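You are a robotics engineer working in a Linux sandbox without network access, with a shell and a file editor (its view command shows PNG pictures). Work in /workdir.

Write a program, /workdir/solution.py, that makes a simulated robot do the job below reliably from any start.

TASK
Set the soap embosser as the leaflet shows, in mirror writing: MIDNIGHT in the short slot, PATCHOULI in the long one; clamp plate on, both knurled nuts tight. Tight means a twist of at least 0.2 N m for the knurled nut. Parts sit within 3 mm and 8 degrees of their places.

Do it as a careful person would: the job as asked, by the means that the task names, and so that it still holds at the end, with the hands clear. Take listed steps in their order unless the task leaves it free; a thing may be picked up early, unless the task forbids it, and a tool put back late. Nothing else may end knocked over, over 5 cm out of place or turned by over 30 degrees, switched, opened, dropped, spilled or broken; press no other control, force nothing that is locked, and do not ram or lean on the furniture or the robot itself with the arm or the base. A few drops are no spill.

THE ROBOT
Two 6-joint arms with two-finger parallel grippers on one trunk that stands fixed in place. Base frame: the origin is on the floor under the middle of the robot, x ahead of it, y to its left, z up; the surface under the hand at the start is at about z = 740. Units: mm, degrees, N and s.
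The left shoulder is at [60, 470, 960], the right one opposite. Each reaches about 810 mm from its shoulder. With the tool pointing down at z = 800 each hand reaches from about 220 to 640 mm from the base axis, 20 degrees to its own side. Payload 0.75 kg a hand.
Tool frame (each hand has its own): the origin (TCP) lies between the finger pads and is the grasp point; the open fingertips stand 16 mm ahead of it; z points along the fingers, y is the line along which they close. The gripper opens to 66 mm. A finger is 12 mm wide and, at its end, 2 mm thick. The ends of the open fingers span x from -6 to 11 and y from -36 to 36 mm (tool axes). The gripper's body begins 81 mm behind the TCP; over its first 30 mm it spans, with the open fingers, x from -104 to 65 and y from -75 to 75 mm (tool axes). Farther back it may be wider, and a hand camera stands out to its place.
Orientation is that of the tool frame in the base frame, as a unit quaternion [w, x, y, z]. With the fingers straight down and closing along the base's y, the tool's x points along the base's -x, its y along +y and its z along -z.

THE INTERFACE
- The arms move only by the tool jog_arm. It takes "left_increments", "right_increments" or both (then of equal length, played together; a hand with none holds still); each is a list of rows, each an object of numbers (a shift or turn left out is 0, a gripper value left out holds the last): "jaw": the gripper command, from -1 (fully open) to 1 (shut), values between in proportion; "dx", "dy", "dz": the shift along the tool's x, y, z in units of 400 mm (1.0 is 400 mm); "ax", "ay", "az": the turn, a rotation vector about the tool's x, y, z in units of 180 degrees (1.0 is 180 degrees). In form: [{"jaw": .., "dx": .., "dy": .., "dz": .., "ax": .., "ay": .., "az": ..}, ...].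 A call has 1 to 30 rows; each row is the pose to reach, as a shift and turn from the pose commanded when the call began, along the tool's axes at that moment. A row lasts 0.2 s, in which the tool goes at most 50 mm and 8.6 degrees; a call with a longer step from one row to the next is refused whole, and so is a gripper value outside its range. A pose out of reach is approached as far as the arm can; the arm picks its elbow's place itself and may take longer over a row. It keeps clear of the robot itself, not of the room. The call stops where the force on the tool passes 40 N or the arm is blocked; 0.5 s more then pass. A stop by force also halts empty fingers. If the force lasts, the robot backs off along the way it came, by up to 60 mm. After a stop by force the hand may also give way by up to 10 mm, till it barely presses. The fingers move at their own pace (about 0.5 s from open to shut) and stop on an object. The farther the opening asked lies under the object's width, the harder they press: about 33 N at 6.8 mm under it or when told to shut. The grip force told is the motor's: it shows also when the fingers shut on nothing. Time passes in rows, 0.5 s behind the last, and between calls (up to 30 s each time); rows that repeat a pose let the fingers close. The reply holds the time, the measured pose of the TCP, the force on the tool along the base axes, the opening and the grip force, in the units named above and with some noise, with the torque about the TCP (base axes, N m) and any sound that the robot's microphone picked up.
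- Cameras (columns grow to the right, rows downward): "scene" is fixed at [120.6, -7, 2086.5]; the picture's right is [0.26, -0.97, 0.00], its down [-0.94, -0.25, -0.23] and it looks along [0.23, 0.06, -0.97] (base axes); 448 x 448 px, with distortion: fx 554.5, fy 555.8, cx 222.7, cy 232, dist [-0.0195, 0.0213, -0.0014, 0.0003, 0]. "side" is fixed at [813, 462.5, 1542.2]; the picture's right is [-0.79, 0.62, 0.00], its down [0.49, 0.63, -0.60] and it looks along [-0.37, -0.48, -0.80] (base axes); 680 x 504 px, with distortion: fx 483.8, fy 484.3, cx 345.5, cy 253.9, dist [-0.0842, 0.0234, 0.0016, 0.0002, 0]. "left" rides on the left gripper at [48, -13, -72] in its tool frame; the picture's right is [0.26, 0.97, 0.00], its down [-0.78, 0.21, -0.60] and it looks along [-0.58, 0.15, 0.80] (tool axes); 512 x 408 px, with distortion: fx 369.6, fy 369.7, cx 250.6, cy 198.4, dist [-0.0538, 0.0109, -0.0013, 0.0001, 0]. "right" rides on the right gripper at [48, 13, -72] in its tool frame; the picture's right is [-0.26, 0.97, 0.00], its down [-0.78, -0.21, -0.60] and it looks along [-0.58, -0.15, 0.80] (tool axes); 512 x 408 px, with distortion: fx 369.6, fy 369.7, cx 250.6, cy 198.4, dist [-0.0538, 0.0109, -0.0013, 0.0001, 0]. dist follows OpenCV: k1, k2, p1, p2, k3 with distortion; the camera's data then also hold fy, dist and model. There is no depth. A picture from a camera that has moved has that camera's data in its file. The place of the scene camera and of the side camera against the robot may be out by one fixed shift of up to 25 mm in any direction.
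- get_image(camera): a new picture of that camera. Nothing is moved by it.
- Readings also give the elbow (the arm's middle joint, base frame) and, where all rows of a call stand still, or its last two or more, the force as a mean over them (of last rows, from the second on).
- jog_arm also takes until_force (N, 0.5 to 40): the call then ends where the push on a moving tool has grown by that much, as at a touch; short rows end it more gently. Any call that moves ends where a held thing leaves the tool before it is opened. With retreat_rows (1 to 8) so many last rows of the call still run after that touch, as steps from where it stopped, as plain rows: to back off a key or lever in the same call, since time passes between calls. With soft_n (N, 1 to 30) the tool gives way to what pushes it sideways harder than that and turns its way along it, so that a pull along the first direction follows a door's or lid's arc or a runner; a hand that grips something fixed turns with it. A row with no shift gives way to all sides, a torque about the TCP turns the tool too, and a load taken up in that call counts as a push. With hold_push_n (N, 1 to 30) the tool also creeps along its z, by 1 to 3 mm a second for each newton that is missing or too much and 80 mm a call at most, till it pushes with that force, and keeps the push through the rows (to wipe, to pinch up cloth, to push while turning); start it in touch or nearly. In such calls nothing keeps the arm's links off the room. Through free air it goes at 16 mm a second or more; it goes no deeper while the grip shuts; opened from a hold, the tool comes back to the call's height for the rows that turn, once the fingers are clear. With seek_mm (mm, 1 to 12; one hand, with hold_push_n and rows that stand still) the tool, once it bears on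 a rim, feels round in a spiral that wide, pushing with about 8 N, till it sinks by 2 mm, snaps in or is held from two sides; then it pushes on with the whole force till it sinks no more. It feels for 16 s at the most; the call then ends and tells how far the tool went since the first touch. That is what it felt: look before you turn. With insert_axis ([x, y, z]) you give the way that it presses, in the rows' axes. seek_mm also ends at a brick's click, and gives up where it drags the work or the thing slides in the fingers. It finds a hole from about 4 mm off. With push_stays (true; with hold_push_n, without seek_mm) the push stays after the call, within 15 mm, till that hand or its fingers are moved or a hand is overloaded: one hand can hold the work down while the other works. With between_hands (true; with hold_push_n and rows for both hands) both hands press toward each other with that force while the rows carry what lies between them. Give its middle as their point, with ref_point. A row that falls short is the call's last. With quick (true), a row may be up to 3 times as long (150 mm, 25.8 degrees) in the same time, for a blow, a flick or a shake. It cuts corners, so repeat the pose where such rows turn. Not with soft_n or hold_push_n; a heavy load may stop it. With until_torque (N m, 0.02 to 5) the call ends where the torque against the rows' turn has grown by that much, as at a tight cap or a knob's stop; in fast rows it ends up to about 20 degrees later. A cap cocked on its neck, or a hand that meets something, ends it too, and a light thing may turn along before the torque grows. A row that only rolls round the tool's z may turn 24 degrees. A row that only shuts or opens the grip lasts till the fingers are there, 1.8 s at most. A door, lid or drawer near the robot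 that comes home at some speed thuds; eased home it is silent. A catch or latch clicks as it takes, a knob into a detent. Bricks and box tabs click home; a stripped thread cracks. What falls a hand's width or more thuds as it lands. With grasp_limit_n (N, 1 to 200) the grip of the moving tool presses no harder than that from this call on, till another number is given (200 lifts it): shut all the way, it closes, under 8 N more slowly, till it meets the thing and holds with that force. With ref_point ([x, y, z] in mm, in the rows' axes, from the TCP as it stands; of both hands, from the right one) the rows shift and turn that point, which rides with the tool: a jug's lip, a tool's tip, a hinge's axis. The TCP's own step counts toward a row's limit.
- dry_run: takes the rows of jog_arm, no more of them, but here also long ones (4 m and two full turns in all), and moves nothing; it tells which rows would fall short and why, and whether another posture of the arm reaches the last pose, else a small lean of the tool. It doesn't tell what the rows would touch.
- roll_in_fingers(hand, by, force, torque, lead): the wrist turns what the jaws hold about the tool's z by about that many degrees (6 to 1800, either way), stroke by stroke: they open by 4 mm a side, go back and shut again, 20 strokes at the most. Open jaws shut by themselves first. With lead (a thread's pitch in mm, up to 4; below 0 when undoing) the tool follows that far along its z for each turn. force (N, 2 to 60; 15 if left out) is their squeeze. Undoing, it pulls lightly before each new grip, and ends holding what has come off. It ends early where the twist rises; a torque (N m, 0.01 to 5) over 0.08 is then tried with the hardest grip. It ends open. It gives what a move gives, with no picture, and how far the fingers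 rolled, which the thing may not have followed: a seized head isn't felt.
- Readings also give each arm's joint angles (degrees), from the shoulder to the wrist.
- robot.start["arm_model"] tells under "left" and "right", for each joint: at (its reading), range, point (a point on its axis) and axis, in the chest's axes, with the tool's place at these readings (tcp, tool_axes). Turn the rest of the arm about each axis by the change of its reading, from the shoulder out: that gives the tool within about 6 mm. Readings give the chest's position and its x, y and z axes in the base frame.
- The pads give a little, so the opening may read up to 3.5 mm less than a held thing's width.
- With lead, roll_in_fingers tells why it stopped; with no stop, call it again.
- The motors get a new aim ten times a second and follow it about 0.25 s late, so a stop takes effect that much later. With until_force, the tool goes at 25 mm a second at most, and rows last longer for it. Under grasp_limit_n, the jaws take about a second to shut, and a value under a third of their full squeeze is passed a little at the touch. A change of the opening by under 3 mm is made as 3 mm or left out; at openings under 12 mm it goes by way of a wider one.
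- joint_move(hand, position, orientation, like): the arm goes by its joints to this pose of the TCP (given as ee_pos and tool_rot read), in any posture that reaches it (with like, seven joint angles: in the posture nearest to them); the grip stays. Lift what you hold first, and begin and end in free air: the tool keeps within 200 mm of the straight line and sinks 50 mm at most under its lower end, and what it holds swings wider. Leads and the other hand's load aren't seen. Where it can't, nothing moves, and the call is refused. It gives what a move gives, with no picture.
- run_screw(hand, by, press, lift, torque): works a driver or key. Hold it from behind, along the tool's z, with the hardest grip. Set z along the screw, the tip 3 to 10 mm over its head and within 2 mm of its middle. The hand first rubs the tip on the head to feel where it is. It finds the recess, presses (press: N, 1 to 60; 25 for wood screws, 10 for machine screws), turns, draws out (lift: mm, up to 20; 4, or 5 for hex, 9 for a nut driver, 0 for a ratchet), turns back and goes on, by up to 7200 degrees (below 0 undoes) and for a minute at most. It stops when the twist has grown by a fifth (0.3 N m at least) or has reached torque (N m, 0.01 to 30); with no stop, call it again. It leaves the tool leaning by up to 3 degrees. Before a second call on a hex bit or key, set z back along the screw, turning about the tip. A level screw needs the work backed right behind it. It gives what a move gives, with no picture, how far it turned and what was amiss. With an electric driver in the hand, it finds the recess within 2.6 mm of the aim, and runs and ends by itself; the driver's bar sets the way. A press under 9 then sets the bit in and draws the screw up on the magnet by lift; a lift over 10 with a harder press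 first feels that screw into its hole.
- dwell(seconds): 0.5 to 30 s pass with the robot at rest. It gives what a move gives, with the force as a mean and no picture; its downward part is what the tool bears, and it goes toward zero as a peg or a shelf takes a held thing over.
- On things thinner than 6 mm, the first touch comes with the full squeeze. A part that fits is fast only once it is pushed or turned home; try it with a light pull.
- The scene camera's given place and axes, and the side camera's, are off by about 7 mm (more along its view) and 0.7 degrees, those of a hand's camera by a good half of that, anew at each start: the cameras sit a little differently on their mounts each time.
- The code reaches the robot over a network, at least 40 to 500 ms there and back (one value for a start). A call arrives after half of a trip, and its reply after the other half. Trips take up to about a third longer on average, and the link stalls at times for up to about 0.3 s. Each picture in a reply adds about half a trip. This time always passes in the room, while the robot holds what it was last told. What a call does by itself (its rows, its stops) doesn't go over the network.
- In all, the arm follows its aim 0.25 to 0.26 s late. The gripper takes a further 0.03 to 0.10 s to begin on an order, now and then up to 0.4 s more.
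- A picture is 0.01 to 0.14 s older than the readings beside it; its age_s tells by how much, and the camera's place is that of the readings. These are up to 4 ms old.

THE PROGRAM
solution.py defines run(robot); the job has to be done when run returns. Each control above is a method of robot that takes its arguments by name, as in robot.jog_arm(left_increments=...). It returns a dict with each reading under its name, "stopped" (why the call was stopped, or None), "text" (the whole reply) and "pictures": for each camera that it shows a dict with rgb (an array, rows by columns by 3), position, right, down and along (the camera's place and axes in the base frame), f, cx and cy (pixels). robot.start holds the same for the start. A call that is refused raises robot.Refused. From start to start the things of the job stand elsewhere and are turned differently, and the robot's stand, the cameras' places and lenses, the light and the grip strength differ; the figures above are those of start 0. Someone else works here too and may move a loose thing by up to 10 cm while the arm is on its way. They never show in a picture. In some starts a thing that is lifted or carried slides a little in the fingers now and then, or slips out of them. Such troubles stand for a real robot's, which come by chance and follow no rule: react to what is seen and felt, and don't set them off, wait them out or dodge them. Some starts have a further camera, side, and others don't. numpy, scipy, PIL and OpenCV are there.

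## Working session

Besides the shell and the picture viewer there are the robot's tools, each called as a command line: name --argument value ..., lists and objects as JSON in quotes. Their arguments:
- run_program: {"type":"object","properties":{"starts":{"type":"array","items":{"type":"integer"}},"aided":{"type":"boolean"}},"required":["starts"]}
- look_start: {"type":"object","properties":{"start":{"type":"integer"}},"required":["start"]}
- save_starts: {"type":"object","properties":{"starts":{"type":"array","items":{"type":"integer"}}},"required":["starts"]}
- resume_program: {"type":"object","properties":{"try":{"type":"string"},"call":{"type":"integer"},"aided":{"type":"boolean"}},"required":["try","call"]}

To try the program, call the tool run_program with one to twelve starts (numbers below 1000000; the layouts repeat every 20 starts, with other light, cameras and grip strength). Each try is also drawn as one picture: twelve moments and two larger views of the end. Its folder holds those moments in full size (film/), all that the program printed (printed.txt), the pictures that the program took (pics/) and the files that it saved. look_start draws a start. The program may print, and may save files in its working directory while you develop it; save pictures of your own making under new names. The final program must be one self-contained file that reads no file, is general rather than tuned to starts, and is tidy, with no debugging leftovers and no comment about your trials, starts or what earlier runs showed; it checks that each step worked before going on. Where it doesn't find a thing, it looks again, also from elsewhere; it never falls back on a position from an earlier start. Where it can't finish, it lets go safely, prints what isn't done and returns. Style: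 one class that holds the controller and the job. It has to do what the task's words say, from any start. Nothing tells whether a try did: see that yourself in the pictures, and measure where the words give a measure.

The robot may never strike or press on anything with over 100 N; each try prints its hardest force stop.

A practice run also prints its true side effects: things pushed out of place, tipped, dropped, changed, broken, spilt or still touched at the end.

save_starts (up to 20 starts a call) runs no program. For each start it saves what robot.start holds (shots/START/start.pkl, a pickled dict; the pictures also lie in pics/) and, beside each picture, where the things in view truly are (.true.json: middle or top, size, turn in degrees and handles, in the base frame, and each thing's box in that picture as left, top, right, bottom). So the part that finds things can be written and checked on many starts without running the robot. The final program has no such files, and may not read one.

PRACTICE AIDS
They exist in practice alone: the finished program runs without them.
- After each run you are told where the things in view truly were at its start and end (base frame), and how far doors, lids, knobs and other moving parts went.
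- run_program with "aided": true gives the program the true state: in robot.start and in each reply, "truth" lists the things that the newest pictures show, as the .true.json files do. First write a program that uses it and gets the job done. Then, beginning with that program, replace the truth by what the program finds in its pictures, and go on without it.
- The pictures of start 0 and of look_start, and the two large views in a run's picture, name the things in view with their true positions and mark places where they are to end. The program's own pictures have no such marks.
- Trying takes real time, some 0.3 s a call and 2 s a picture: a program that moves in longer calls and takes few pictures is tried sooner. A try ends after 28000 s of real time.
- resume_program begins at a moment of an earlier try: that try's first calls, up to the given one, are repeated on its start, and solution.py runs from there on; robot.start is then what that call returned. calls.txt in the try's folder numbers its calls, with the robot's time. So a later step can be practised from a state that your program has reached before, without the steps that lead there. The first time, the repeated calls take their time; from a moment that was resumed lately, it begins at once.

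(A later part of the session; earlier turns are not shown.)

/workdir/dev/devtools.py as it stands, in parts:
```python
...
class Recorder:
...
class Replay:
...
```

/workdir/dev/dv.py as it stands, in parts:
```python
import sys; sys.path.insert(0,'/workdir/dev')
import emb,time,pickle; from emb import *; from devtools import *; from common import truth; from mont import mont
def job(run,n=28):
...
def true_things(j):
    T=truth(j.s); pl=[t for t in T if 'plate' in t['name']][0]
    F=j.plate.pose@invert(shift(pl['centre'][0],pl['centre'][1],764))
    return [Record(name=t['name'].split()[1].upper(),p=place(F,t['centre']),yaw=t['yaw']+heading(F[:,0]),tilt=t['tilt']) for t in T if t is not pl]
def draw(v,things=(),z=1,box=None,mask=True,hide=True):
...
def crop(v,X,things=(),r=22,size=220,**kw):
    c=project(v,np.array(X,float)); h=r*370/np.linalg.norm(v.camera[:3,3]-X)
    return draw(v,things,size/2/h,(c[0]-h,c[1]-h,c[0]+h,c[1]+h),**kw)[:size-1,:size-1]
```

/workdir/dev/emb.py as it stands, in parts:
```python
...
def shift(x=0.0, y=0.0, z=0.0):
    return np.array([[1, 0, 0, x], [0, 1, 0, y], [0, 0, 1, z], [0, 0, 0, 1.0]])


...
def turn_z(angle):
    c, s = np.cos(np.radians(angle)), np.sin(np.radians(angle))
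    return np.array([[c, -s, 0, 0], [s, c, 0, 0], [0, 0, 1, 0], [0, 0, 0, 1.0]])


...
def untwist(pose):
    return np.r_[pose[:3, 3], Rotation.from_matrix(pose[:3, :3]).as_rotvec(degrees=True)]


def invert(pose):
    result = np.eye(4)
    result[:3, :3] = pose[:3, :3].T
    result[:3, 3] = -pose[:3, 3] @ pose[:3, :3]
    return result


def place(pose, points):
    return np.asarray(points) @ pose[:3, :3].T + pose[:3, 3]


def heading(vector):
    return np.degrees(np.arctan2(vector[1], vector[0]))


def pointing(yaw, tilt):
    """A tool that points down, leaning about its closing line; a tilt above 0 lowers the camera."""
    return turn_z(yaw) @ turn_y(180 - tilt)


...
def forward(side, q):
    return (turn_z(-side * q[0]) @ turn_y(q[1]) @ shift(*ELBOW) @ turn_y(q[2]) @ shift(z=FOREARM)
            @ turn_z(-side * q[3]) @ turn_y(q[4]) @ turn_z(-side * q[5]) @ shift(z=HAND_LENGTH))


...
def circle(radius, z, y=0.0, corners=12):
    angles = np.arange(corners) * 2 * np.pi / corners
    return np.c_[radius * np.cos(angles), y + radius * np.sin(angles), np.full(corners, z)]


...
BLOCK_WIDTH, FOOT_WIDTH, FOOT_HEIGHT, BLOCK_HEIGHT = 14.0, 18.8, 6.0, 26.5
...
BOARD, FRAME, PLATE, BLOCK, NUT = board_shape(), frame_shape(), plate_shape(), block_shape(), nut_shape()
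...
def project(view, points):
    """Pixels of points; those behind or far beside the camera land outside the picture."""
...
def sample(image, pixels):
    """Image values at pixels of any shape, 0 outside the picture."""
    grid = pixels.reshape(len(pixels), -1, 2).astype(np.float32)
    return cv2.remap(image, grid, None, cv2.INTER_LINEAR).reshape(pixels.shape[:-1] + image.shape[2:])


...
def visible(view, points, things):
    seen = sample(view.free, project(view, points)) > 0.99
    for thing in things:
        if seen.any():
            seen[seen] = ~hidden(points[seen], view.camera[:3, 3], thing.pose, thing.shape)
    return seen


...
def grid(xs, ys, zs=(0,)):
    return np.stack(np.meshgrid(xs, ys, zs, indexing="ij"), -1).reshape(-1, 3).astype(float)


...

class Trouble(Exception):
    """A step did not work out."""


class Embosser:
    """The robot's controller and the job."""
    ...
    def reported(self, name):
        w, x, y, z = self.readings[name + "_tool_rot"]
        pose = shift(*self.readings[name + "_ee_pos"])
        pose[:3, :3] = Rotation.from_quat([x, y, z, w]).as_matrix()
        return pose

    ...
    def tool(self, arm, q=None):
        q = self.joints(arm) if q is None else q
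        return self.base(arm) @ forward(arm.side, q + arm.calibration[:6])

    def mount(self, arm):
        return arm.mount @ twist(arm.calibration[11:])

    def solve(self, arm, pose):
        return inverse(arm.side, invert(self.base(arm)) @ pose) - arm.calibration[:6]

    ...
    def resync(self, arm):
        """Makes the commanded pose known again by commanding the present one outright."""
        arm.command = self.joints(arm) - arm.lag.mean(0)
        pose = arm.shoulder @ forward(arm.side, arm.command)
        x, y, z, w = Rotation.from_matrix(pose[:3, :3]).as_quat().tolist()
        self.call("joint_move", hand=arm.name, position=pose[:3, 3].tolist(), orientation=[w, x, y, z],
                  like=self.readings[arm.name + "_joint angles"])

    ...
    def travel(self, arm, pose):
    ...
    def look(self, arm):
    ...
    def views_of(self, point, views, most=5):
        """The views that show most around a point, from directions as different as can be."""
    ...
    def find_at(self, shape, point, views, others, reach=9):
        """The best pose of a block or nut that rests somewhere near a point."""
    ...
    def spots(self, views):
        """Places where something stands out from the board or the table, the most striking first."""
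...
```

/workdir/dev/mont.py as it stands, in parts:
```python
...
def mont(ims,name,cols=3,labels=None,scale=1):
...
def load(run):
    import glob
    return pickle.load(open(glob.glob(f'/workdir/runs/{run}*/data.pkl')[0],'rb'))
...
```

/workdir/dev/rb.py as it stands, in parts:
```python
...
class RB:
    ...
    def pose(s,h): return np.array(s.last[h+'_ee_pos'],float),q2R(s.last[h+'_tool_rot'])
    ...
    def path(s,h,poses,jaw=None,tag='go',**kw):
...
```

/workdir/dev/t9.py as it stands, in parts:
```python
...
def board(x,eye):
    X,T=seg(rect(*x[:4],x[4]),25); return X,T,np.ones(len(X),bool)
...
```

View /workdir/start0/pics/000_side.png

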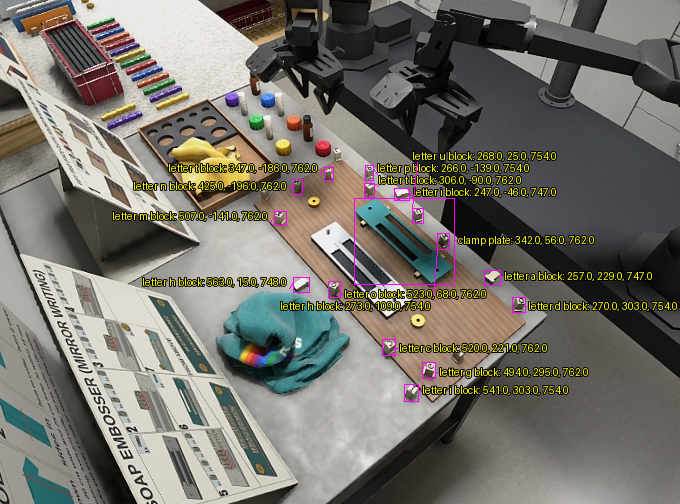

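```bash
cd /workdir; export OMP_NUM_THREADS=1; cat > t.py <<'E'
import sys; sys.path.insert(0,'dev')
from dv import *
for run in sys.argv[1:]:
    j=job(run); T=true_things(j); S=j.spots(j.views); t1=time.time()
    B=[(np.array(p),k) for sh,p,k in S if sh is BLOCK]
    o=[];ims=[]
    for t in T:
        i=min(range(len(B)),key=lambda i:np.linalg.norm((B[i][0]-t.p)[:2]))
        f=j.find_at(BLOCK,B[i][0],j.views,[j.frame,j.plate],12)
        d=f.pose[:3,3]-t.p; tilt=np.degrees(np.arccos(f.pose[2,2]))
        o.append(f"{t.name} n{len(f.views)} t{t.tilt:.0f}/{tilt:.0f} d{d[0]:.1f},{d[1]:.1f},{d[2]:.1f} y{(heading(f.pose[:,0])-t.yaw+90)%180-90:.0f} s{f.score:.2f}/{sorted(g.score for g in f.fits)[-2]:.2f}")
        ims+=[crop(v,f.pose[:3,3],[f],size=130) for v in (f.views*3)[:3]]
    print(run,round(time.time()-t1,1)); print('\n'.join(o))
    mont(ims,'v/a.png',9)
E
python3 t.py 005_start0
```

```text
005_start0 6.1
M n4 t0/1 d0.4,0.2,-1.0 y1 s0.64/0.50
I n1 t0/1 d0.3,-0.0,-1.2 y-1 s0.48/0.45
D n3 t0/1 d-0.6,0.4,-1.0 y0 s0.55/0.48
N n5 t0/1 d0.2,-0.2,-0.8 y-2 s0.67/0.59
I n3 t90/89 d1.4,-1.0,0.3 y71 s0.69/0.55
G n3 t0/1 d0.3,0.3,-1.1 y-1 s0.58/0.48
H n5 t97/94 d-1.3,0.1,0.5 y1 s0.68/0.47
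T n5 t0/1 d-0.1,-0.1,-0.8 y-0 s0.66/0.58
P n3 t0/2 d-0.0,0.1,-0.9 y-1 s0.56/0.51
A n5 t90/89 d1.2,-0.2,0.6 y-67 s0.62/0.47
T n5 t0/0 d0.0,-0.1,-0.8 y1 s0.69/0.59
C n5 t0/1 d0.2,0.1,-0.7 y1 s0.68/0.67
H n5 t0/0 d-0.0,-0.4,-0.5 y1 s0.64/0.60
O n5 t0/2 d0.3,0.0,-0.9 y1 s0.61/0.47
U n5 t0/0 d0.3,0.2,-0.8 y0 s0.61/0.51
```

View /workdir/v/a.png

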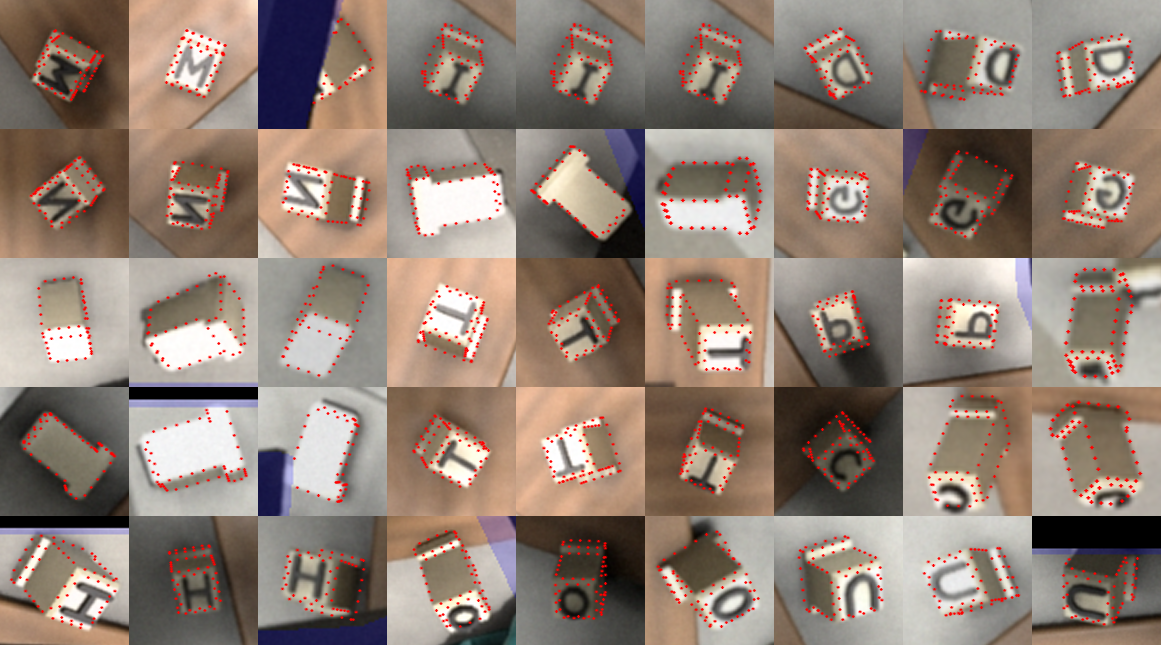

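```bash
cd /workdir; export OMP_NUM_THREADS=1; cat > t.py <<'E'
import sys; sys.path.insert(0,'dev')
from dv import *
for run in sys.argv[1:]:
    j=job(run); T=true_things(j); S=j.spots(j.views); t1=time.time()
    out=[]
    for sh,p,k in S:
        if sh is BLOCK and k<0.012: continue
        p=np.array(p)
        if not j.views_of(p,j.views): continue
        f=j.find_at(sh,p,j.views,[j.frame,j.plate],12)
        d=min((np.linalg.norm(f.pose[:3,3]-t.p),i) for i,t in enumerate(T))
        out.append(dict(nut=sh is NUT,p=p,k=k,pose=f.pose,score=f.score,count=f.count,d=d,n=len(f.views),second=sorted(g.score for g in f.fits)[-2]))
    pickle.dump(out,open(j.robot.dir+'/cand.pkl','wb'))
    best=[max([o['score'] for o in out if o['d'][1]==i and o['d'][0]<3 and not o['nut']]+[0]) for i in range(len(T))]
    false=sorted([o for o in out if o['d'][0]>16 and not o['nut']],key=lambda o:-o['score'])[:9]
    print(run,round(time.time()-t1),len(out),'true',*['%.2f'%b for b in sorted(best)[:5]],'| other',*['%.2f/%d'%(o['score'],o['n']) for o in false],'| nuts',*['%.2f'%o['score'] for o in out if o['nut']],flush=True)
E
python3 t.py 005_start{0,1,2,3,4,7} > o1.txt 2>&1 & python3 t.py 005_start{8,9,13,14,16,19} > o2.txt 2>&1; wait; cat o1.txt o2.txt
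```

```text
005_start0 44 97 true 0.55 0.56 0.58 0.60 0.61 | other 0.66/3 0.65/5 0.61/3 0.46/5 0.45/2 0.42/5 0.42/1 0.41/4 0.41/5 | nuts 0.77 0.74 0.35
005_start1 49 106 true 0.58 0.62 0.66 0.66 0.66 | other 0.68/5 0.67/3 0.59/5 0.49/5 0.48/3 0.46/3 0.46/1 0.44/5 0.44/5 | nuts 0.79 0.69 0.42
005_start2 54 97 true 0.59 0.61 0.62 0.63 0.64 | other 0.72/4 0.65/5 0.62/5 0.55/2 0.52/2 0.52/2 0.48/5 0.47/1 0.46/5 | nuts 0.77 0.84 0.44
005_start3 64 104 true 0.49 0.55 0.56 0.58 0.60 | other 0.64/5 0.62/1 0.61/5 0.60/5 0.59/5 0.52/5 0.48/5 0.48/5 0.47/2 | nuts 0.73 0.74 0.37
005_start4 60 105 true 0.60 0.60 0.61 0.62 0.62 | other 0.68/5 0.63/5 0.62/5 0.62/5 0.51/5 0.48/5 0.47/5 0.46/5 0.44/5 | nuts 0.82 0.71 0.46
005_start7 62 110 true 0.53 0.59 0.59 0.61 0.62 | other 0.67/3 0.67/5 0.65/1 0.58/5 0.54/5 0.53/5 0.51/2 0.49/5 0.48/3 | nuts 0.69 0.41 0.77
005_start8 61 105 true 0.54 0.56 0.56 0.60 0.62 | other 0.74/5 0.72/5 0.71/5 0.67/5 0.50/5 0.46/1 0.46/5 0.44/5 0.44/5 | nuts 0.74 0.71 0.38
005_start9 60 105 true 0.00 0.52 0.57 0.57 0.57 | other 0.63/4 0.60/3 0.58/5 0.52/5 0.51/5 0.44/5 0.44/5 0.42/2 0.42/5 | nuts 0.69 0.57 0.44
005_start13 58 97 true 0.56 0.59 0.59 0.64 0.66 | other 0.75/5 0.74/5 0.65/5 0.57/5 0.56/1 0.48/2 0.47/5 0.47/1 0.45/2 | nuts 0.80 0.69 0.47
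005_start14 48 104 true 0.54 0.60 0.61 0.62 0.62 | other 0.69/5 0.68/5 0.65/5 0.54/5 0.49/5 0.49/1 0.46/5 0.45/5 0.44/5 | nuts 0.67 0.67 0.39
005_start16 65 110 true 0.64 0.64 0.64 0.65 0.66 | other 0.70/5 0.66/5 0.65/5 0.56/1 0.53/4 0.53/5 0.49/1 0.49/5 0.48/5 | nuts 0.80 0.79 0.46
005_start19 49 99 true 0.57 0.62 0.68 0.69 0.69 | other 0.75/5 0.71/5 0.70/5 0.55/5 0.50/5 0.50/5 0.48/5 0.47/5 0.46/5 | nuts 0.72 0.77 0.38
```

```bash
cd /workdir; export OMP_NUM_THREADS=1; cat > t.py <<'E'
import sys; sys.path.insert(0,'dev')
from dv import *
ims=[];lab=[]
for run in sys.argv[1:]:
    j=job(run); out=pickle.load(open(j.robot.dir+'/cand.pkl','rb'))
    false=sorted([o for o in out if o['d'][0]>16 and not o['nut']],key=lambda o:-o['score'])[:6]
    for o in false:
        f=Record(shape=BLOCK,pose=o['pose']); vs=j.views_of(f.pose[:3,3],j.views)
        for v in (vs*2)[:2]: ims.append(crop(v,f.pose[:3,3],[f],r=26,size=110)); lab.append('%.2f'%o['score'])
mont(ims,'v/a.png',12,lab)
E
python3 t.py 005_start{2,3,4,7,8,9,13}
```

```text
(no output)
```

View /workdir/v/a.png

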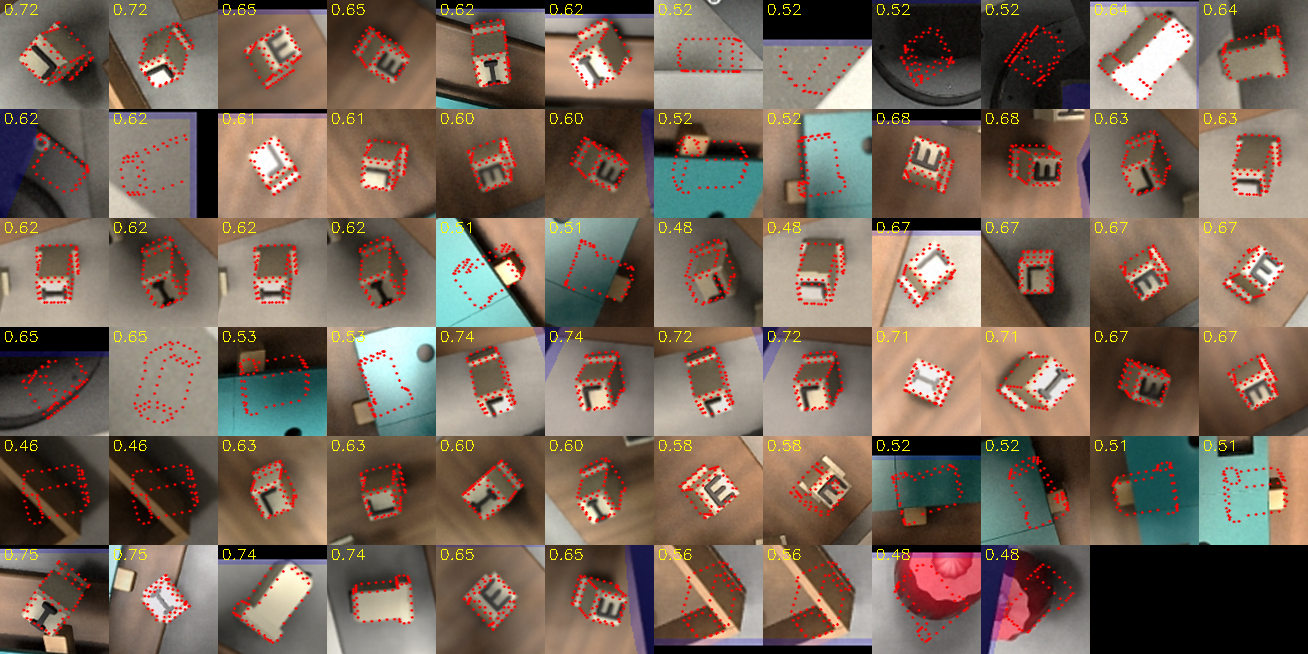

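```bash
cd /workdir; export OMP_NUM_THREADS=1; cat > t.py <<'E'
import sys; sys.path.insert(0,'dev')
from dv import *
import glob,collections
acc=collections.defaultdict(list); data=[]
g=np.arange(-7,7.01,.2)
for run in sorted(glob.glob('runs/005*')):
    j=job(run[5:]); T=true_things(j); out=pickle.load(open(j.robot.dir+'/cand.pkl','rb'))
    used=[]
    for o in sorted(out,key=lambda o:-o['score']):
        if o['nut'] or any(np.linalg.norm(o['pose'][:3,3]-u)<12 for u in used): continue
        P=o['pose']
        if o['d'][0]<3:
            t=T[o['d'][1]]; name=t.name
            if t.tilt>5: continue
            if abs((heading(P[:,0])-t.yaw+180)%360-180)>90: P=P@turn_z(180)
        elif o['score']>.57 and o['n']>2 and P[2,2]>.9 and np.linalg.norm(place(invert(j.board.pose),P[:3,3])[:2]-[48,258])<25: name='E'
        else: continue
        used.append(P[:3,3])
        vs=[v for v in j.views_of(P[:3,3],j.views)]
        for v in vs:
            ray=v.camera[:3,3]-P[:3,3]; ray/=np.linalg.norm(ray)
            X=place(P,grid(g,g[::-1],[15.2])).reshape(len(g),len(g),3).transpose(1,0,2)
            px=project(v,X)
            if ray@P[:3,2]<.85 or sample(v.free,px).min()<.9: continue
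            a=sample(v.image,px).mean(2); a=(a-a.mean())/a.std(); 
            if name=='E' and a[:,:35].mean()<a[:,36:].mean(): a=a[::-1,::-1]
            acc[name].append(a)
ims=[];lab=[]
for k in sorted(acc):
    a=np.mean(acc[k],0); a=(a-a.min())/(a.max()-a.min())*255
    im=cv2.resize(a.astype(np.uint8),None,fx=3,fy=3,interpolation=cv2.INTER_CUBIC); im=cv2.cvtColor(im,cv2.COLOR_GRAY2BGR)
    for x in range(-6,7,2):
        for y in range(-6,7,2): cv2.circle(im,(int((x+7)*15+1),int((y+7)*15+1)),1,(0,0,255),-1)
    ims.append(im); lab.append(f'{k} {len(acc[k])}')
mont(ims,'v/a.png',5,lab)
pickle.dump({k:np.mean(v,0) for k,v in acc.items()},open('dev/letters.pkl','wb'))
E
python3 t.py
```

```text
(no output)
```

View /workdir/v/a.png

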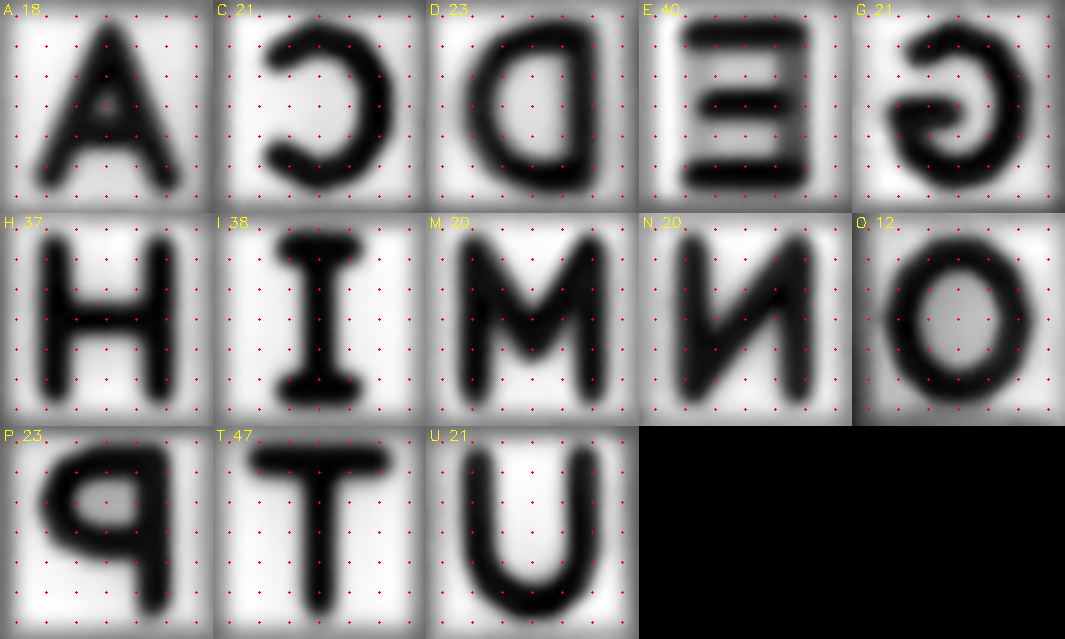

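```bash
cd /workdir; export OMP_NUM_THREADS=1; python3 - <<'E'
s=open('dev/emb.py').read()
s=s.replace('''class Trouble(Exception):''','''def arc(first, last, half_width=3.8, half_height=4.7, x=0.0, y=0.0):
    angles = np.radians(np.linspace(first, last, 17))
    return list(zip(x + half_width * np.cos(angles), y + half_height * np.sin(angles)))


STROKES = {
    "A": [[(-4, -4.7), (0, 4.7), (4, -4.7)], [(-2.6, -1.7), (2.6, -1.7)]],
    "C": [arc(45, 315)],
    "D": [[(-3.1, 4.7), (-3.1, -4.7), *arc(-90, 90, 4.5, x=-1), (-3.1, 4.7)]],
    "E": [[(3.3, 4.7), (-3.3, 4.7), (-3.3, -4.7), (3.3, -4.7)], [(-3.3, 0), (2.2, 0)]],
    "G": [[*arc(50, 354), (0.5, -0.5)]],
    "H": [[(-3.5, 4.7), (-3.5, -4.7)], [(3.5, 4.7), (3.5, -4.7)], [(-3.5, 0), (3.5, 0)]],
    "I": [[(0, 4.7), (0, -4.7)], [(-2, 4.7), (2, 4.7)], [(-2, -4.7), (2, -4.7)]],
    "L": [[(-3.1, 4.7), (-3.1, -4.7), (3.3, -4.7)]],
    "M": [[(-3.9, -4.7), (-3.9, 4.7), (0, -1.9), (3.9, 4.7), (3.9, -4.7)]],
    "N": [[(-3.5, -4.7), (-3.5, 4.7), (3.5, -4.7), (3.5, 4.7)]],
    "O": [arc(0, 360)],
    "P": [[(-3.1, -4.7), (-3.1, 4.7), *arc(90, -90, 4, 2.75, -0.7, 1.95), (-3.1, -0.8)]],
    "T": [[(-3.9, 4.7), (3.9, 4.7)], [(0, 4.7), (0, -4.7)]],
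    "U": [[(-3.5, 4.7), *arc(180, 360, 3.5, 3.4, y=-1.3), (3.5, 4.7)]],
}
LETTERS, RELIEF = "".join(STROKES), 2.0


def letter_template(letter, slant):
    """A mirrored letter in relief as it covers its block's top, seen at a slant; 4 pixels to the mm."""
    canvas = np.zeros((201, 201), np.uint8)
    for height in np.linspace(0, RELIEF, 4):
        lines = [np.round(16 * (np.array(line) * [-1, 1] - slant * height) + 100).astype(np.int32)
                 for line in STROKES[letter]]
        cv2.polylines(canvas, lines, False, 255, 28)
    return cv2.GaussianBlur(canvas.T.astype(np.float32), (0, 0), 7)[::4, ::4]


def read_letter(pose, views):
    """How well each letter matches a block's top, as the block stands and half turned; None if unseen."""
    steps = np.arange(-7, 7.1, 0.25)
    points = place(pose, grid(steps, steps, [BLOCK_HEIGHT / 2])).reshape(len(steps), -1, 3)
    scores, weights = [], []
    for view in views:
        ray = place(invert(pose), view.camera[:3, 3]) - [0, 0, BLOCK_HEIGHT / 2]
        facing, pixels = ray[2] / np.linalg.norm(ray), project(view, points)
        if facing > 0.45 and sample(view.free, pixels[8:-8, 8:-8]).min() > 0.5:
            dark = -sample(view.image, pixels).mean(2)
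            scores.append([[cv2.matchTemplate(np.ascontiguousarray(dark[::way, ::way]),
                                              letter_template(letter, way * ray[:2] / ray[2]),
                                              cv2.TM_CCOEFF_NORMED).max() for way in (1, -1)] for letter in LETTERS])
            weights.append(facing ** 3 / np.linalg.norm(ray))
    return np.average(scores, 0, weights) if scores else None


def tint(thing, views):
    """The share of a block's or nut's picture that has its colour: ivory or brass, or glaring."""
    inside = place(thing.pose, grid((-5, 0, 5), (-5, 0, 5), (-9, -4, 1, 6) if thing.shape is BLOCK else (0,)))
    right, count = 0, 1e-6
    for view in views:
        pixels = project(view, inside * (1 if thing.shape is BLOCK else 1))
        red, yellow, free = [sample(layer, pixels) for layer in (view.red, view.yellow, view.free)]
        coloured = (red > -0.03) & (red < 0.12) & (yellow - 0.85 * red > 0.05) & (yellow < 0.4)
        if thing.shape is NUT:
            coloured = yellow > 0.35
        right += (free * (coloured | (sample(view.image, pixels).min(-1) > 215))).sum()
        count += free.sum()
    return right / count


class Trouble(Exception):''')
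open('dev/emb.py','w').write(s)
E
cat > t.py <<'E'
import sys; sys.path.insert(0,'dev')
from dv import *
import glob
for run in sorted(glob.glob('runs/005*')):
    j=job(run[5:]); T=true_things(j); out=pickle.load(open(j.robot.dir+'/cand.pkl','rb'))
    used=[];tr=[];ot=[];bad=[];mg=[]
    for o in sorted(out,key=lambda o:-o['score']):
        P=o['pose']
        if o['nut'] or any(np.linalg.norm(P[:3,3]-u)<14 for u in used): continue
        used.append(P[:3,3]); vs=j.views_of(P[:3,3],j.views); ti=tint(Record(shape=BLOCK,pose=P),vs)
        sc=read_letter(P,vs); L='?'
        if sc is not None: i=np.argsort(-sc.max(1)); L=LETTERS[i[0]]+'%.0f'%(100*sc.max())
        if o['d'][0]<3:
            t=T[o['d'][1]]; tr.append((round(ti,2),round(o['score'],2)))
            if sc is not None:
                fl=abs((heading(P[:,0])-t.yaw+180)%360-180)>90
                m=sc.max()-sc.max(1)[i[1]]; mg.append((round(m,2),L))
                if L[0]!=t.name or (t.tilt<5 and L[0] not in 'HINO' and sc[i[0]].argmax()!=fl): bad.append((t.name,L,t.tilt))
            elif t.tilt<5: bad.append((t.name,'unseen'))
        elif o['score']>.35 and ti>.3: ot.append('%s:%.2f/%.2f'%(L,ti,o['score']))
    print(run[9:],'tint',*['%.2f/%.2f'%a for a in sorted(tr)[:3]],'margin',*['%.2f%s'%a for a in sorted(mg)[:3]],'bad',bad,'\n    other',*ot[:9])
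E
python3 t.py
```

```text
start0 tint 0.53/0.64 0.60/0.58 0.61/0.55 margin 0.07O91 0.10D94 0.14H95 bad [] 
    other L95:0.90/0.66 E90:0.84/0.65 I94:0.77/0.61 ?:1.00/0.42 L37:0.73/0.41 ?:0.39/0.35
start1 tint 0.49/0.69 0.58/0.73 0.59/0.73 margin 0.03D66 0.06O86 0.07N96 bad [('I', 'D66', 90)] 
    other E93:0.69/0.68 ?:0.90/0.67 ?:0.97/0.59 ?:0.36/0.38 ?:0.36/0.35
start13 tint 0.58/0.67 0.64/0.69 0.69/0.64 margin 0.07H90 0.09D92 0.10H94 bad [] 
    other I93:0.79/0.75 ?:0.79/0.74 E93:0.60/0.65 ?:0.67/0.45 ?:1.00/0.44 M58:0.48/0.44
start14 tint 0.56/0.60 0.68/0.63 0.70/0.62 margin 0.09D93 0.11H94 0.14N94 bad [] 
    other I94:0.66/0.69 L94:0.94/0.68 E93:0.80/0.65 ?:0.64/0.49 ?:1.00/0.40 L-10:0.41/0.39
start16 tint 0.66/0.67 0.74/0.69 0.76/0.66 margin 0.05M86 0.07D94 0.09N91 bad [] 
    other I95:0.87/0.70 L94:0.66/0.66 E95:0.68/0.65 ?:0.37/0.53 ?:0.33/0.48 ?:0.32/0.45 ?:0.31/0.36
start19 tint 0.66/0.68 0.74/0.70 0.78/0.75 margin 0.09D91 0.10O93 0.11H94 bad [] 
    other ?:0.93/0.75 E94:0.76/0.71 L96:0.87/0.70 ?:0.38/0.48 ?:0.86/0.47 ?:0.92/0.46
start2 tint 0.53/0.61 0.67/0.62 0.68/0.67 margin 0.08O97 0.09D94 0.12N91 bad [] 
    other L94:0.95/0.72 E94:0.62/0.65 I95:0.86/0.62 I76:0.59/0.41
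start3 tint 0.53/0.61 0.62/0.56 0.66/0.62 margin 0.06O89 0.08H94 0.09D90 bad [] 
    other ?:0.87/0.64 L93:0.87/0.61 E92:0.75/0.60 ?:0.37/0.41
start4 tint 0.52/0.67 0.58/0.62 0.62/0.70 margin 0.10O95 0.12D92 0.12M95 bad [] 
    other E92:0.66/0.68 L95:0.84/0.63 I97:0.78/0.62 ?:0.57/0.47
start7 tint 0.57/0.66 0.67/0.69 0.69/0.68 margin 0.09D90 0.10H81 0.10M94 bad [] 
    other L95:0.88/0.67 E92:0.80/0.67 ?:0.38/0.51 I82:0.81/0.49 I58:0.80/0.47 P29:0.65/0.45 I84:0.56/0.41 ?:0.38/0.39
start8 tint 0.48/0.64 0.63/0.65 0.64/0.64 margin 0.04D85 0.12N96 0.13H94 bad [] 
    other L93:0.96/0.74 I97:0.82/0.71 E92:0.84/0.67 L40:0.44/0.43 T25:0.49/0.42 ?:0.46/0.36
start9 tint 0.36/0.62 0.55/0.61 0.58/0.52 margin 0.00C47 0.08M92 0.09D90 bad [('G', 'C47', 0)] 
    other L93:0.71/0.63 I95:0.91/0.60 E78:0.55/0.58 ?:0.53/0.52 I72:0.44/0.42 ?:0.78/0.38
```

```bash
cd /workdir; export OMP_NUM_THREADS=1; tail -3 runs/005_start0/calls.txt | cut -c1-200; cat > solution.py <<'E'
import sys; sys.path.insert(0,'/workdir/dev')
import emb, devtools, pickle, traceback
from emb import *
def run(robot):
    old=devtools.Replay('005_start0'); j=Embosser(old); r=devtools.Recorder(robot); j.robot=r; j.readings.update(robot.start)
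    c=pickle.load(open(old.dir+'/cal.pkl','rb'))
    for k,a in j.arms.items(): a.calibration=c['cal'][k]; j.resync(a)
    L,R=j.arms['left'],j.arms['right']; out=[]
    def cam(pos):
        C=shift(*pos); C[:3,:3]=np.array([[-1,0,0],[0,0,1],[0,1,0]]).T
        return C@invert(j.mount(R))
    j.travel(R,cam((350,-230,1010)))
    for yaw,op,y,z in ((90,66,60,930),(0,66,60,930),(180,66,60,930),(90,22,-10,975),(-90,14,-10,975),(0,22,-10,975)):
        L.opening=op; j.travel(L,shift(350,y,z)@pointing(yaw,0)); v=j.look(R)
        out.append((v,j.tool(L),j.readings['left_opening'])); v.arm=None
    pickle.dump(out,open('hand.pkl','wb'))
E
python3 - <<'E'
import sys; sys.path.insert(0,'/workdir/dev')
from dv import *
j=job('005_start0',1); L,R=j.arms['left'],j.arms['right']
C=shift(350,-230,1010); C[:3,:3]=np.array([[-1,0,0],[0,0,1],[0,1,0]]).T; P=C@invert(j.mount(R)); print(P[:3],j.solve(R,P))
for yaw in (90,0,180,-90): print(j.solve(L,shift(350,60,930)@pointing(yaw,0)))
r=j.robot; e=[]
for l in r.log:
    for n,a in j.arms.items():
        if n+'_ee_pos' in l['reply']:
            j.readings.update(l['reply']); q=np.delete(j.readings[n+'_joint angles'],2); e.append(untwist(invert(a.shoulder@forward(a.side,q))@j.reported(n)))
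print(np.mean(e,0),np.std(e,0))
E
```

```text
61 116.1 s jog_arm
62 116.5 s get_image
63 121.2 s jog_arm
[[   0.26   -0.97    0.    352.82]
 [  -0.58   -0.15    0.8  -145.16]
 [  -0.77   -0.2    -0.6  1004.11]] [  31.11    1.43  115.4    60.59   49.81 -110.68]
[ 53.51  31.24  69.17   1.01  82.39 141.71]
[53.51 31.24 69.17  1.01 82.39 51.71]
[  53.51   31.24   69.17    1.01   82.39 -128.29]
[ 53.51  31.24  69.17   1.01  82.39 -38.29]
[ 0.27 -0.13 -0.04  0.02 -0.05  0.01] [0.21 0.28 0.39 0.06 0.06 0.08]
```

resume_program --try "005_start0" --call 63

```text
start 0: the program ran to its end; ended at 163 s after 16 calls; force stops 0; side effects: none; picture: runs/006_start0/film.png
truly, at the start (base frame, mm): clamp plate middle [342.0, 56.0, 762.0], turned -90.0 degrees; letter m block middle [507.0, -141.0, 762.0], turned 26.0 degrees; letter i block middle [541.0, 303.0, 754.0], turned -77.0 degrees; letter d block middle [270.0, 303.0, 754.0], turned 142.0 degrees; letter n block middle [425.0, -196.0, 762.0], turned 125.0 degrees; letter i block middle [247.0, -46.0, 747.0], turned -50.0 degrees; letter g block middle [494.0, 295.0, 762.0], turned 34.0 degrees; letter h block middle [563.0, 15.0, 748.0], turned -94.0 degrees; letter t block middle [306.0, -90.0, 762.0], turned 90.0 degrees; letter p block middle [266.0, -139.0, 754.0], turned -13.0 degrees; letter a block middle [257.0, 229.0, 747.0], turned 11.0 degrees; letter t block middle [347.0, -186.0, 762.0], turned -123.0 degrees; letter c block middle [520.0, 221.0, 762.0], turned 178.0 degrees; letter h block middle [273.0, 109.0, 754.0], turned 174.0 degrees; letter o block middle [523.0, 68.0, 762.0], turned -72.0 degrees; letter u block middle [268.0, 25.0, 754.0], turned -18.0 degrees
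truly, at the end (base frame, mm): clamp plate middle [342.0, 56.0, 762.0], turned -90.0 degrees; letter m block middle [507.0, -141.0, 762.0], turned 26.0 degrees; letter i block middle [541.0, 303.0, 754.0], turned -77.0 degrees; letter d block middle [270.0, 303.0, 754.0], turned 142.0 degrees; letter n block middle [425.0, -196.0, 762.0], turned 125.0 degrees; letter i block middle [247.0, -46.0, 747.0], turned -50.0 degrees; letter g block middle [494.0, 295.0, 762.0], turned 34.0 degrees; letter h block middle [563.0, 15.0, 748.0], turned -94.0 degrees; letter t block middle [306.0, -90.0, 762.0], turned 90.0 degrees; letter p block middle [266.0, -139.0, 754.0], turned -13.0 degrees; letter a block middle [257.0, 229.0, 747.0], turned 11.0 degrees; letter t block middle [347.0, -186.0, 762.0], turned -123.0 degrees; letter c block middle [520.0, 221.0, 762.0], turned 178.0 degrees; letter h block middle [273.0, 109.0, 754.0], turned 174.0 degrees; letter o block middle [523.0, 68.0, 762.0], turned -72.0 degrees; letter u block middle [268.0, 25.0, 754.0], turned -18.0 degrees
```

```bash
cd /workdir; export OMP_NUM_THREADS=1; cat > t.py <<'E'
import sys; sys.path.insert(0,'dev')
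from dv import *
out=pickle.load(open('runs/006_start0/hand.pkl','rb')); ims=[]
for k,(v,T,op) in enumerate(out):
    # orthographic-like rectification on the plane through the tool axis facing the camera
    eye=place(invert(T),v.camera[:3,3]); ax=0 if abs(eye[1])>abs(eye[0]) else 1
    if k<3: S=2.0; a=np.arange(-110,110,1/S); z=np.arange(-190,30,1/S); st=20
    else: S=4.4; a=np.arange(-50,50,1/S); z=np.arange(-75,25,1/S); st=10
    A,Z=np.meshgrid(a,z); P=np.zeros(A.shape+(3,)); P[...,ax]=A; P[...,2]=Z
    if k==5: P[...,1]=np.sign(eye[1])*(op/2+3)
    im=sample(v.image,project(v,place(T,P)))[...,::-1]; im=(255*(im/255).clip(0,1)**.55).astype(np.uint8).copy()
    for x in range(-200,200,st):
        for y in range(-200,200,st): cv2.circle(im,(int((x-a[0])*S),int((y-z[0])*S)),2 if x==0 or y==0 else 1,(0,0,255),-1)
    ims.append(im); print(k,'xy'[ax],eye.round(),op)
mont(ims,'v/a.png',3)
E
python3 t.py
```

```text
0 y [290.  -6. -94.] 66.1
1 x [   2. -292.  -88.] 66.1
2 x [ -3. 292. -87.] 66.1
3 y [220.   3. -48.] 22.3
4 y [-222.   -3.  -53.] 14.2
5 x [   1. -221.  -49.] 22.3
```

View /workdir/v/a.png

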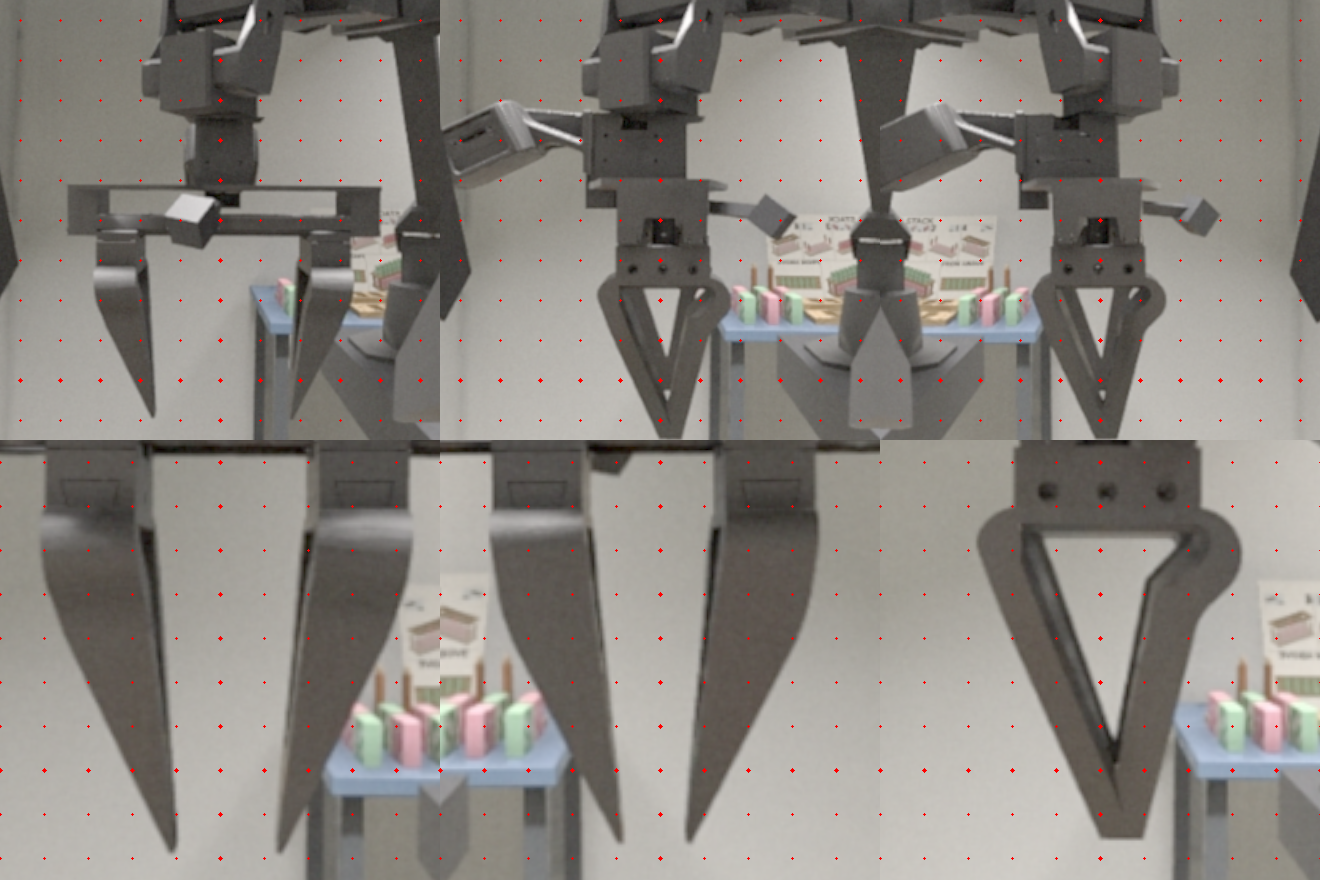

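```bash
cd /workdir; export OMP_NUM_THREADS=1; cat > t.py <<'E'
import sys; sys.path.insert(0,'dev')
from dv import *
ims=[]
for run in ('005_start0','005_start13'):
    j=job(run); print(j.board.pose[:2,3])
    L=lambda x,z: grid([x],np.arange(-420,421,10),[z])
    vs=sorted(j.views,key=lambda v:-visible(v,L(190,833),[]).sum())[:3]
    for v in vs:
        im=(255*(draw(v,mask=False)/255)**.6).astype(np.uint8)
        for (x,z),c in (((185,833),(0,0,255)),((205,833),(0,255,0)),((j.board.pose[0,3]-166,740),(255,0,0))):
            for p in project(v,L(x,z)): cv2.circle(im,tuple(int(a) for a in p),1,c,-1)
        ims.append(im); print(v.camera[:3,3].round())
mont(ims,'v/a.png',3,scale=.8)
E
python3 t.py
```

```text
[407.19  52.76]
[260. 256. 988.]
[241. 234. 986.]
[280. 163. 984.]
[452.35   5.05]
[351.  66. 987.]
[319. -12. 965.]
[317. -40. 965.]
```

View /workdir/v/a.png

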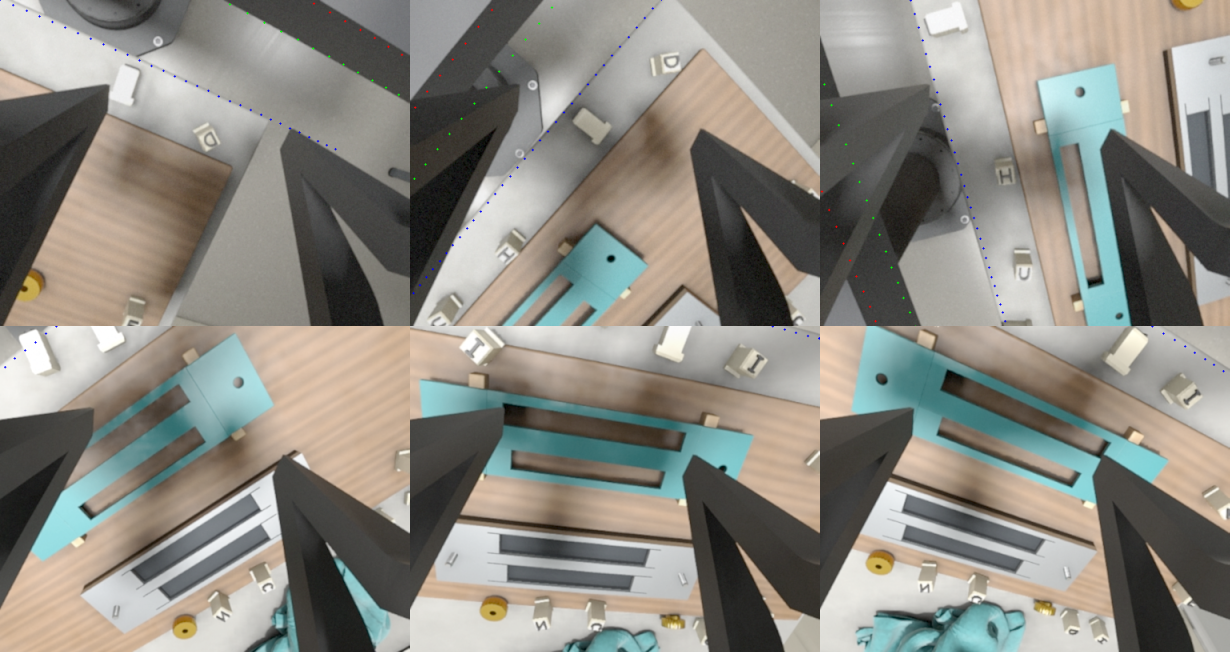

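```bash
cd /workdir; export OMP_NUM_THREADS=1; cat > t.py <<'E'
import sys; sys.path.insert(0,'dev')
from dv import *
ims=[]
for run in ('005_start0','005_start3','005_start7','005_start8','005_start2'):
    j=job(run); print(j.board.pose[:2,3])
    X,Y=np.meshgrid(np.arange(130,300,1),np.arange(500,-500,-1),indexing='ij'); P=np.dstack([X,Y,0*X+742.])[::-1]
    st=[]
    for v in j.views:
        px=project(v,P); im=sample(v.image,px); e=v.camera[:3,3]
        ok=(sample(v.free,px)>.99)&(e[0]+(P[...,0]-e[0])*(e[2]-833)/(e[2]-742)>207)
        im[~ok]=np.nan; st.append(im)
    im=np.nan_to_num(np.nanmean(st,0))[...,::-1].astype(np.uint8).copy()
    for x in range(150,300,50):
        for y in range(-450,500,50): cv2.circle(im,(500-y,299-x),3 if y==0 or x==200 else 1,(0,0,255),-1)
    ims.append(im)
mont(ims,'v/a.png',1)
E
python3 t.py 2>/dev/null
```

```text
[407.19  52.76]
[458.31 103.03]
[405.33   9.41]
[399.02  58.01]
[405.58 157.08]
```

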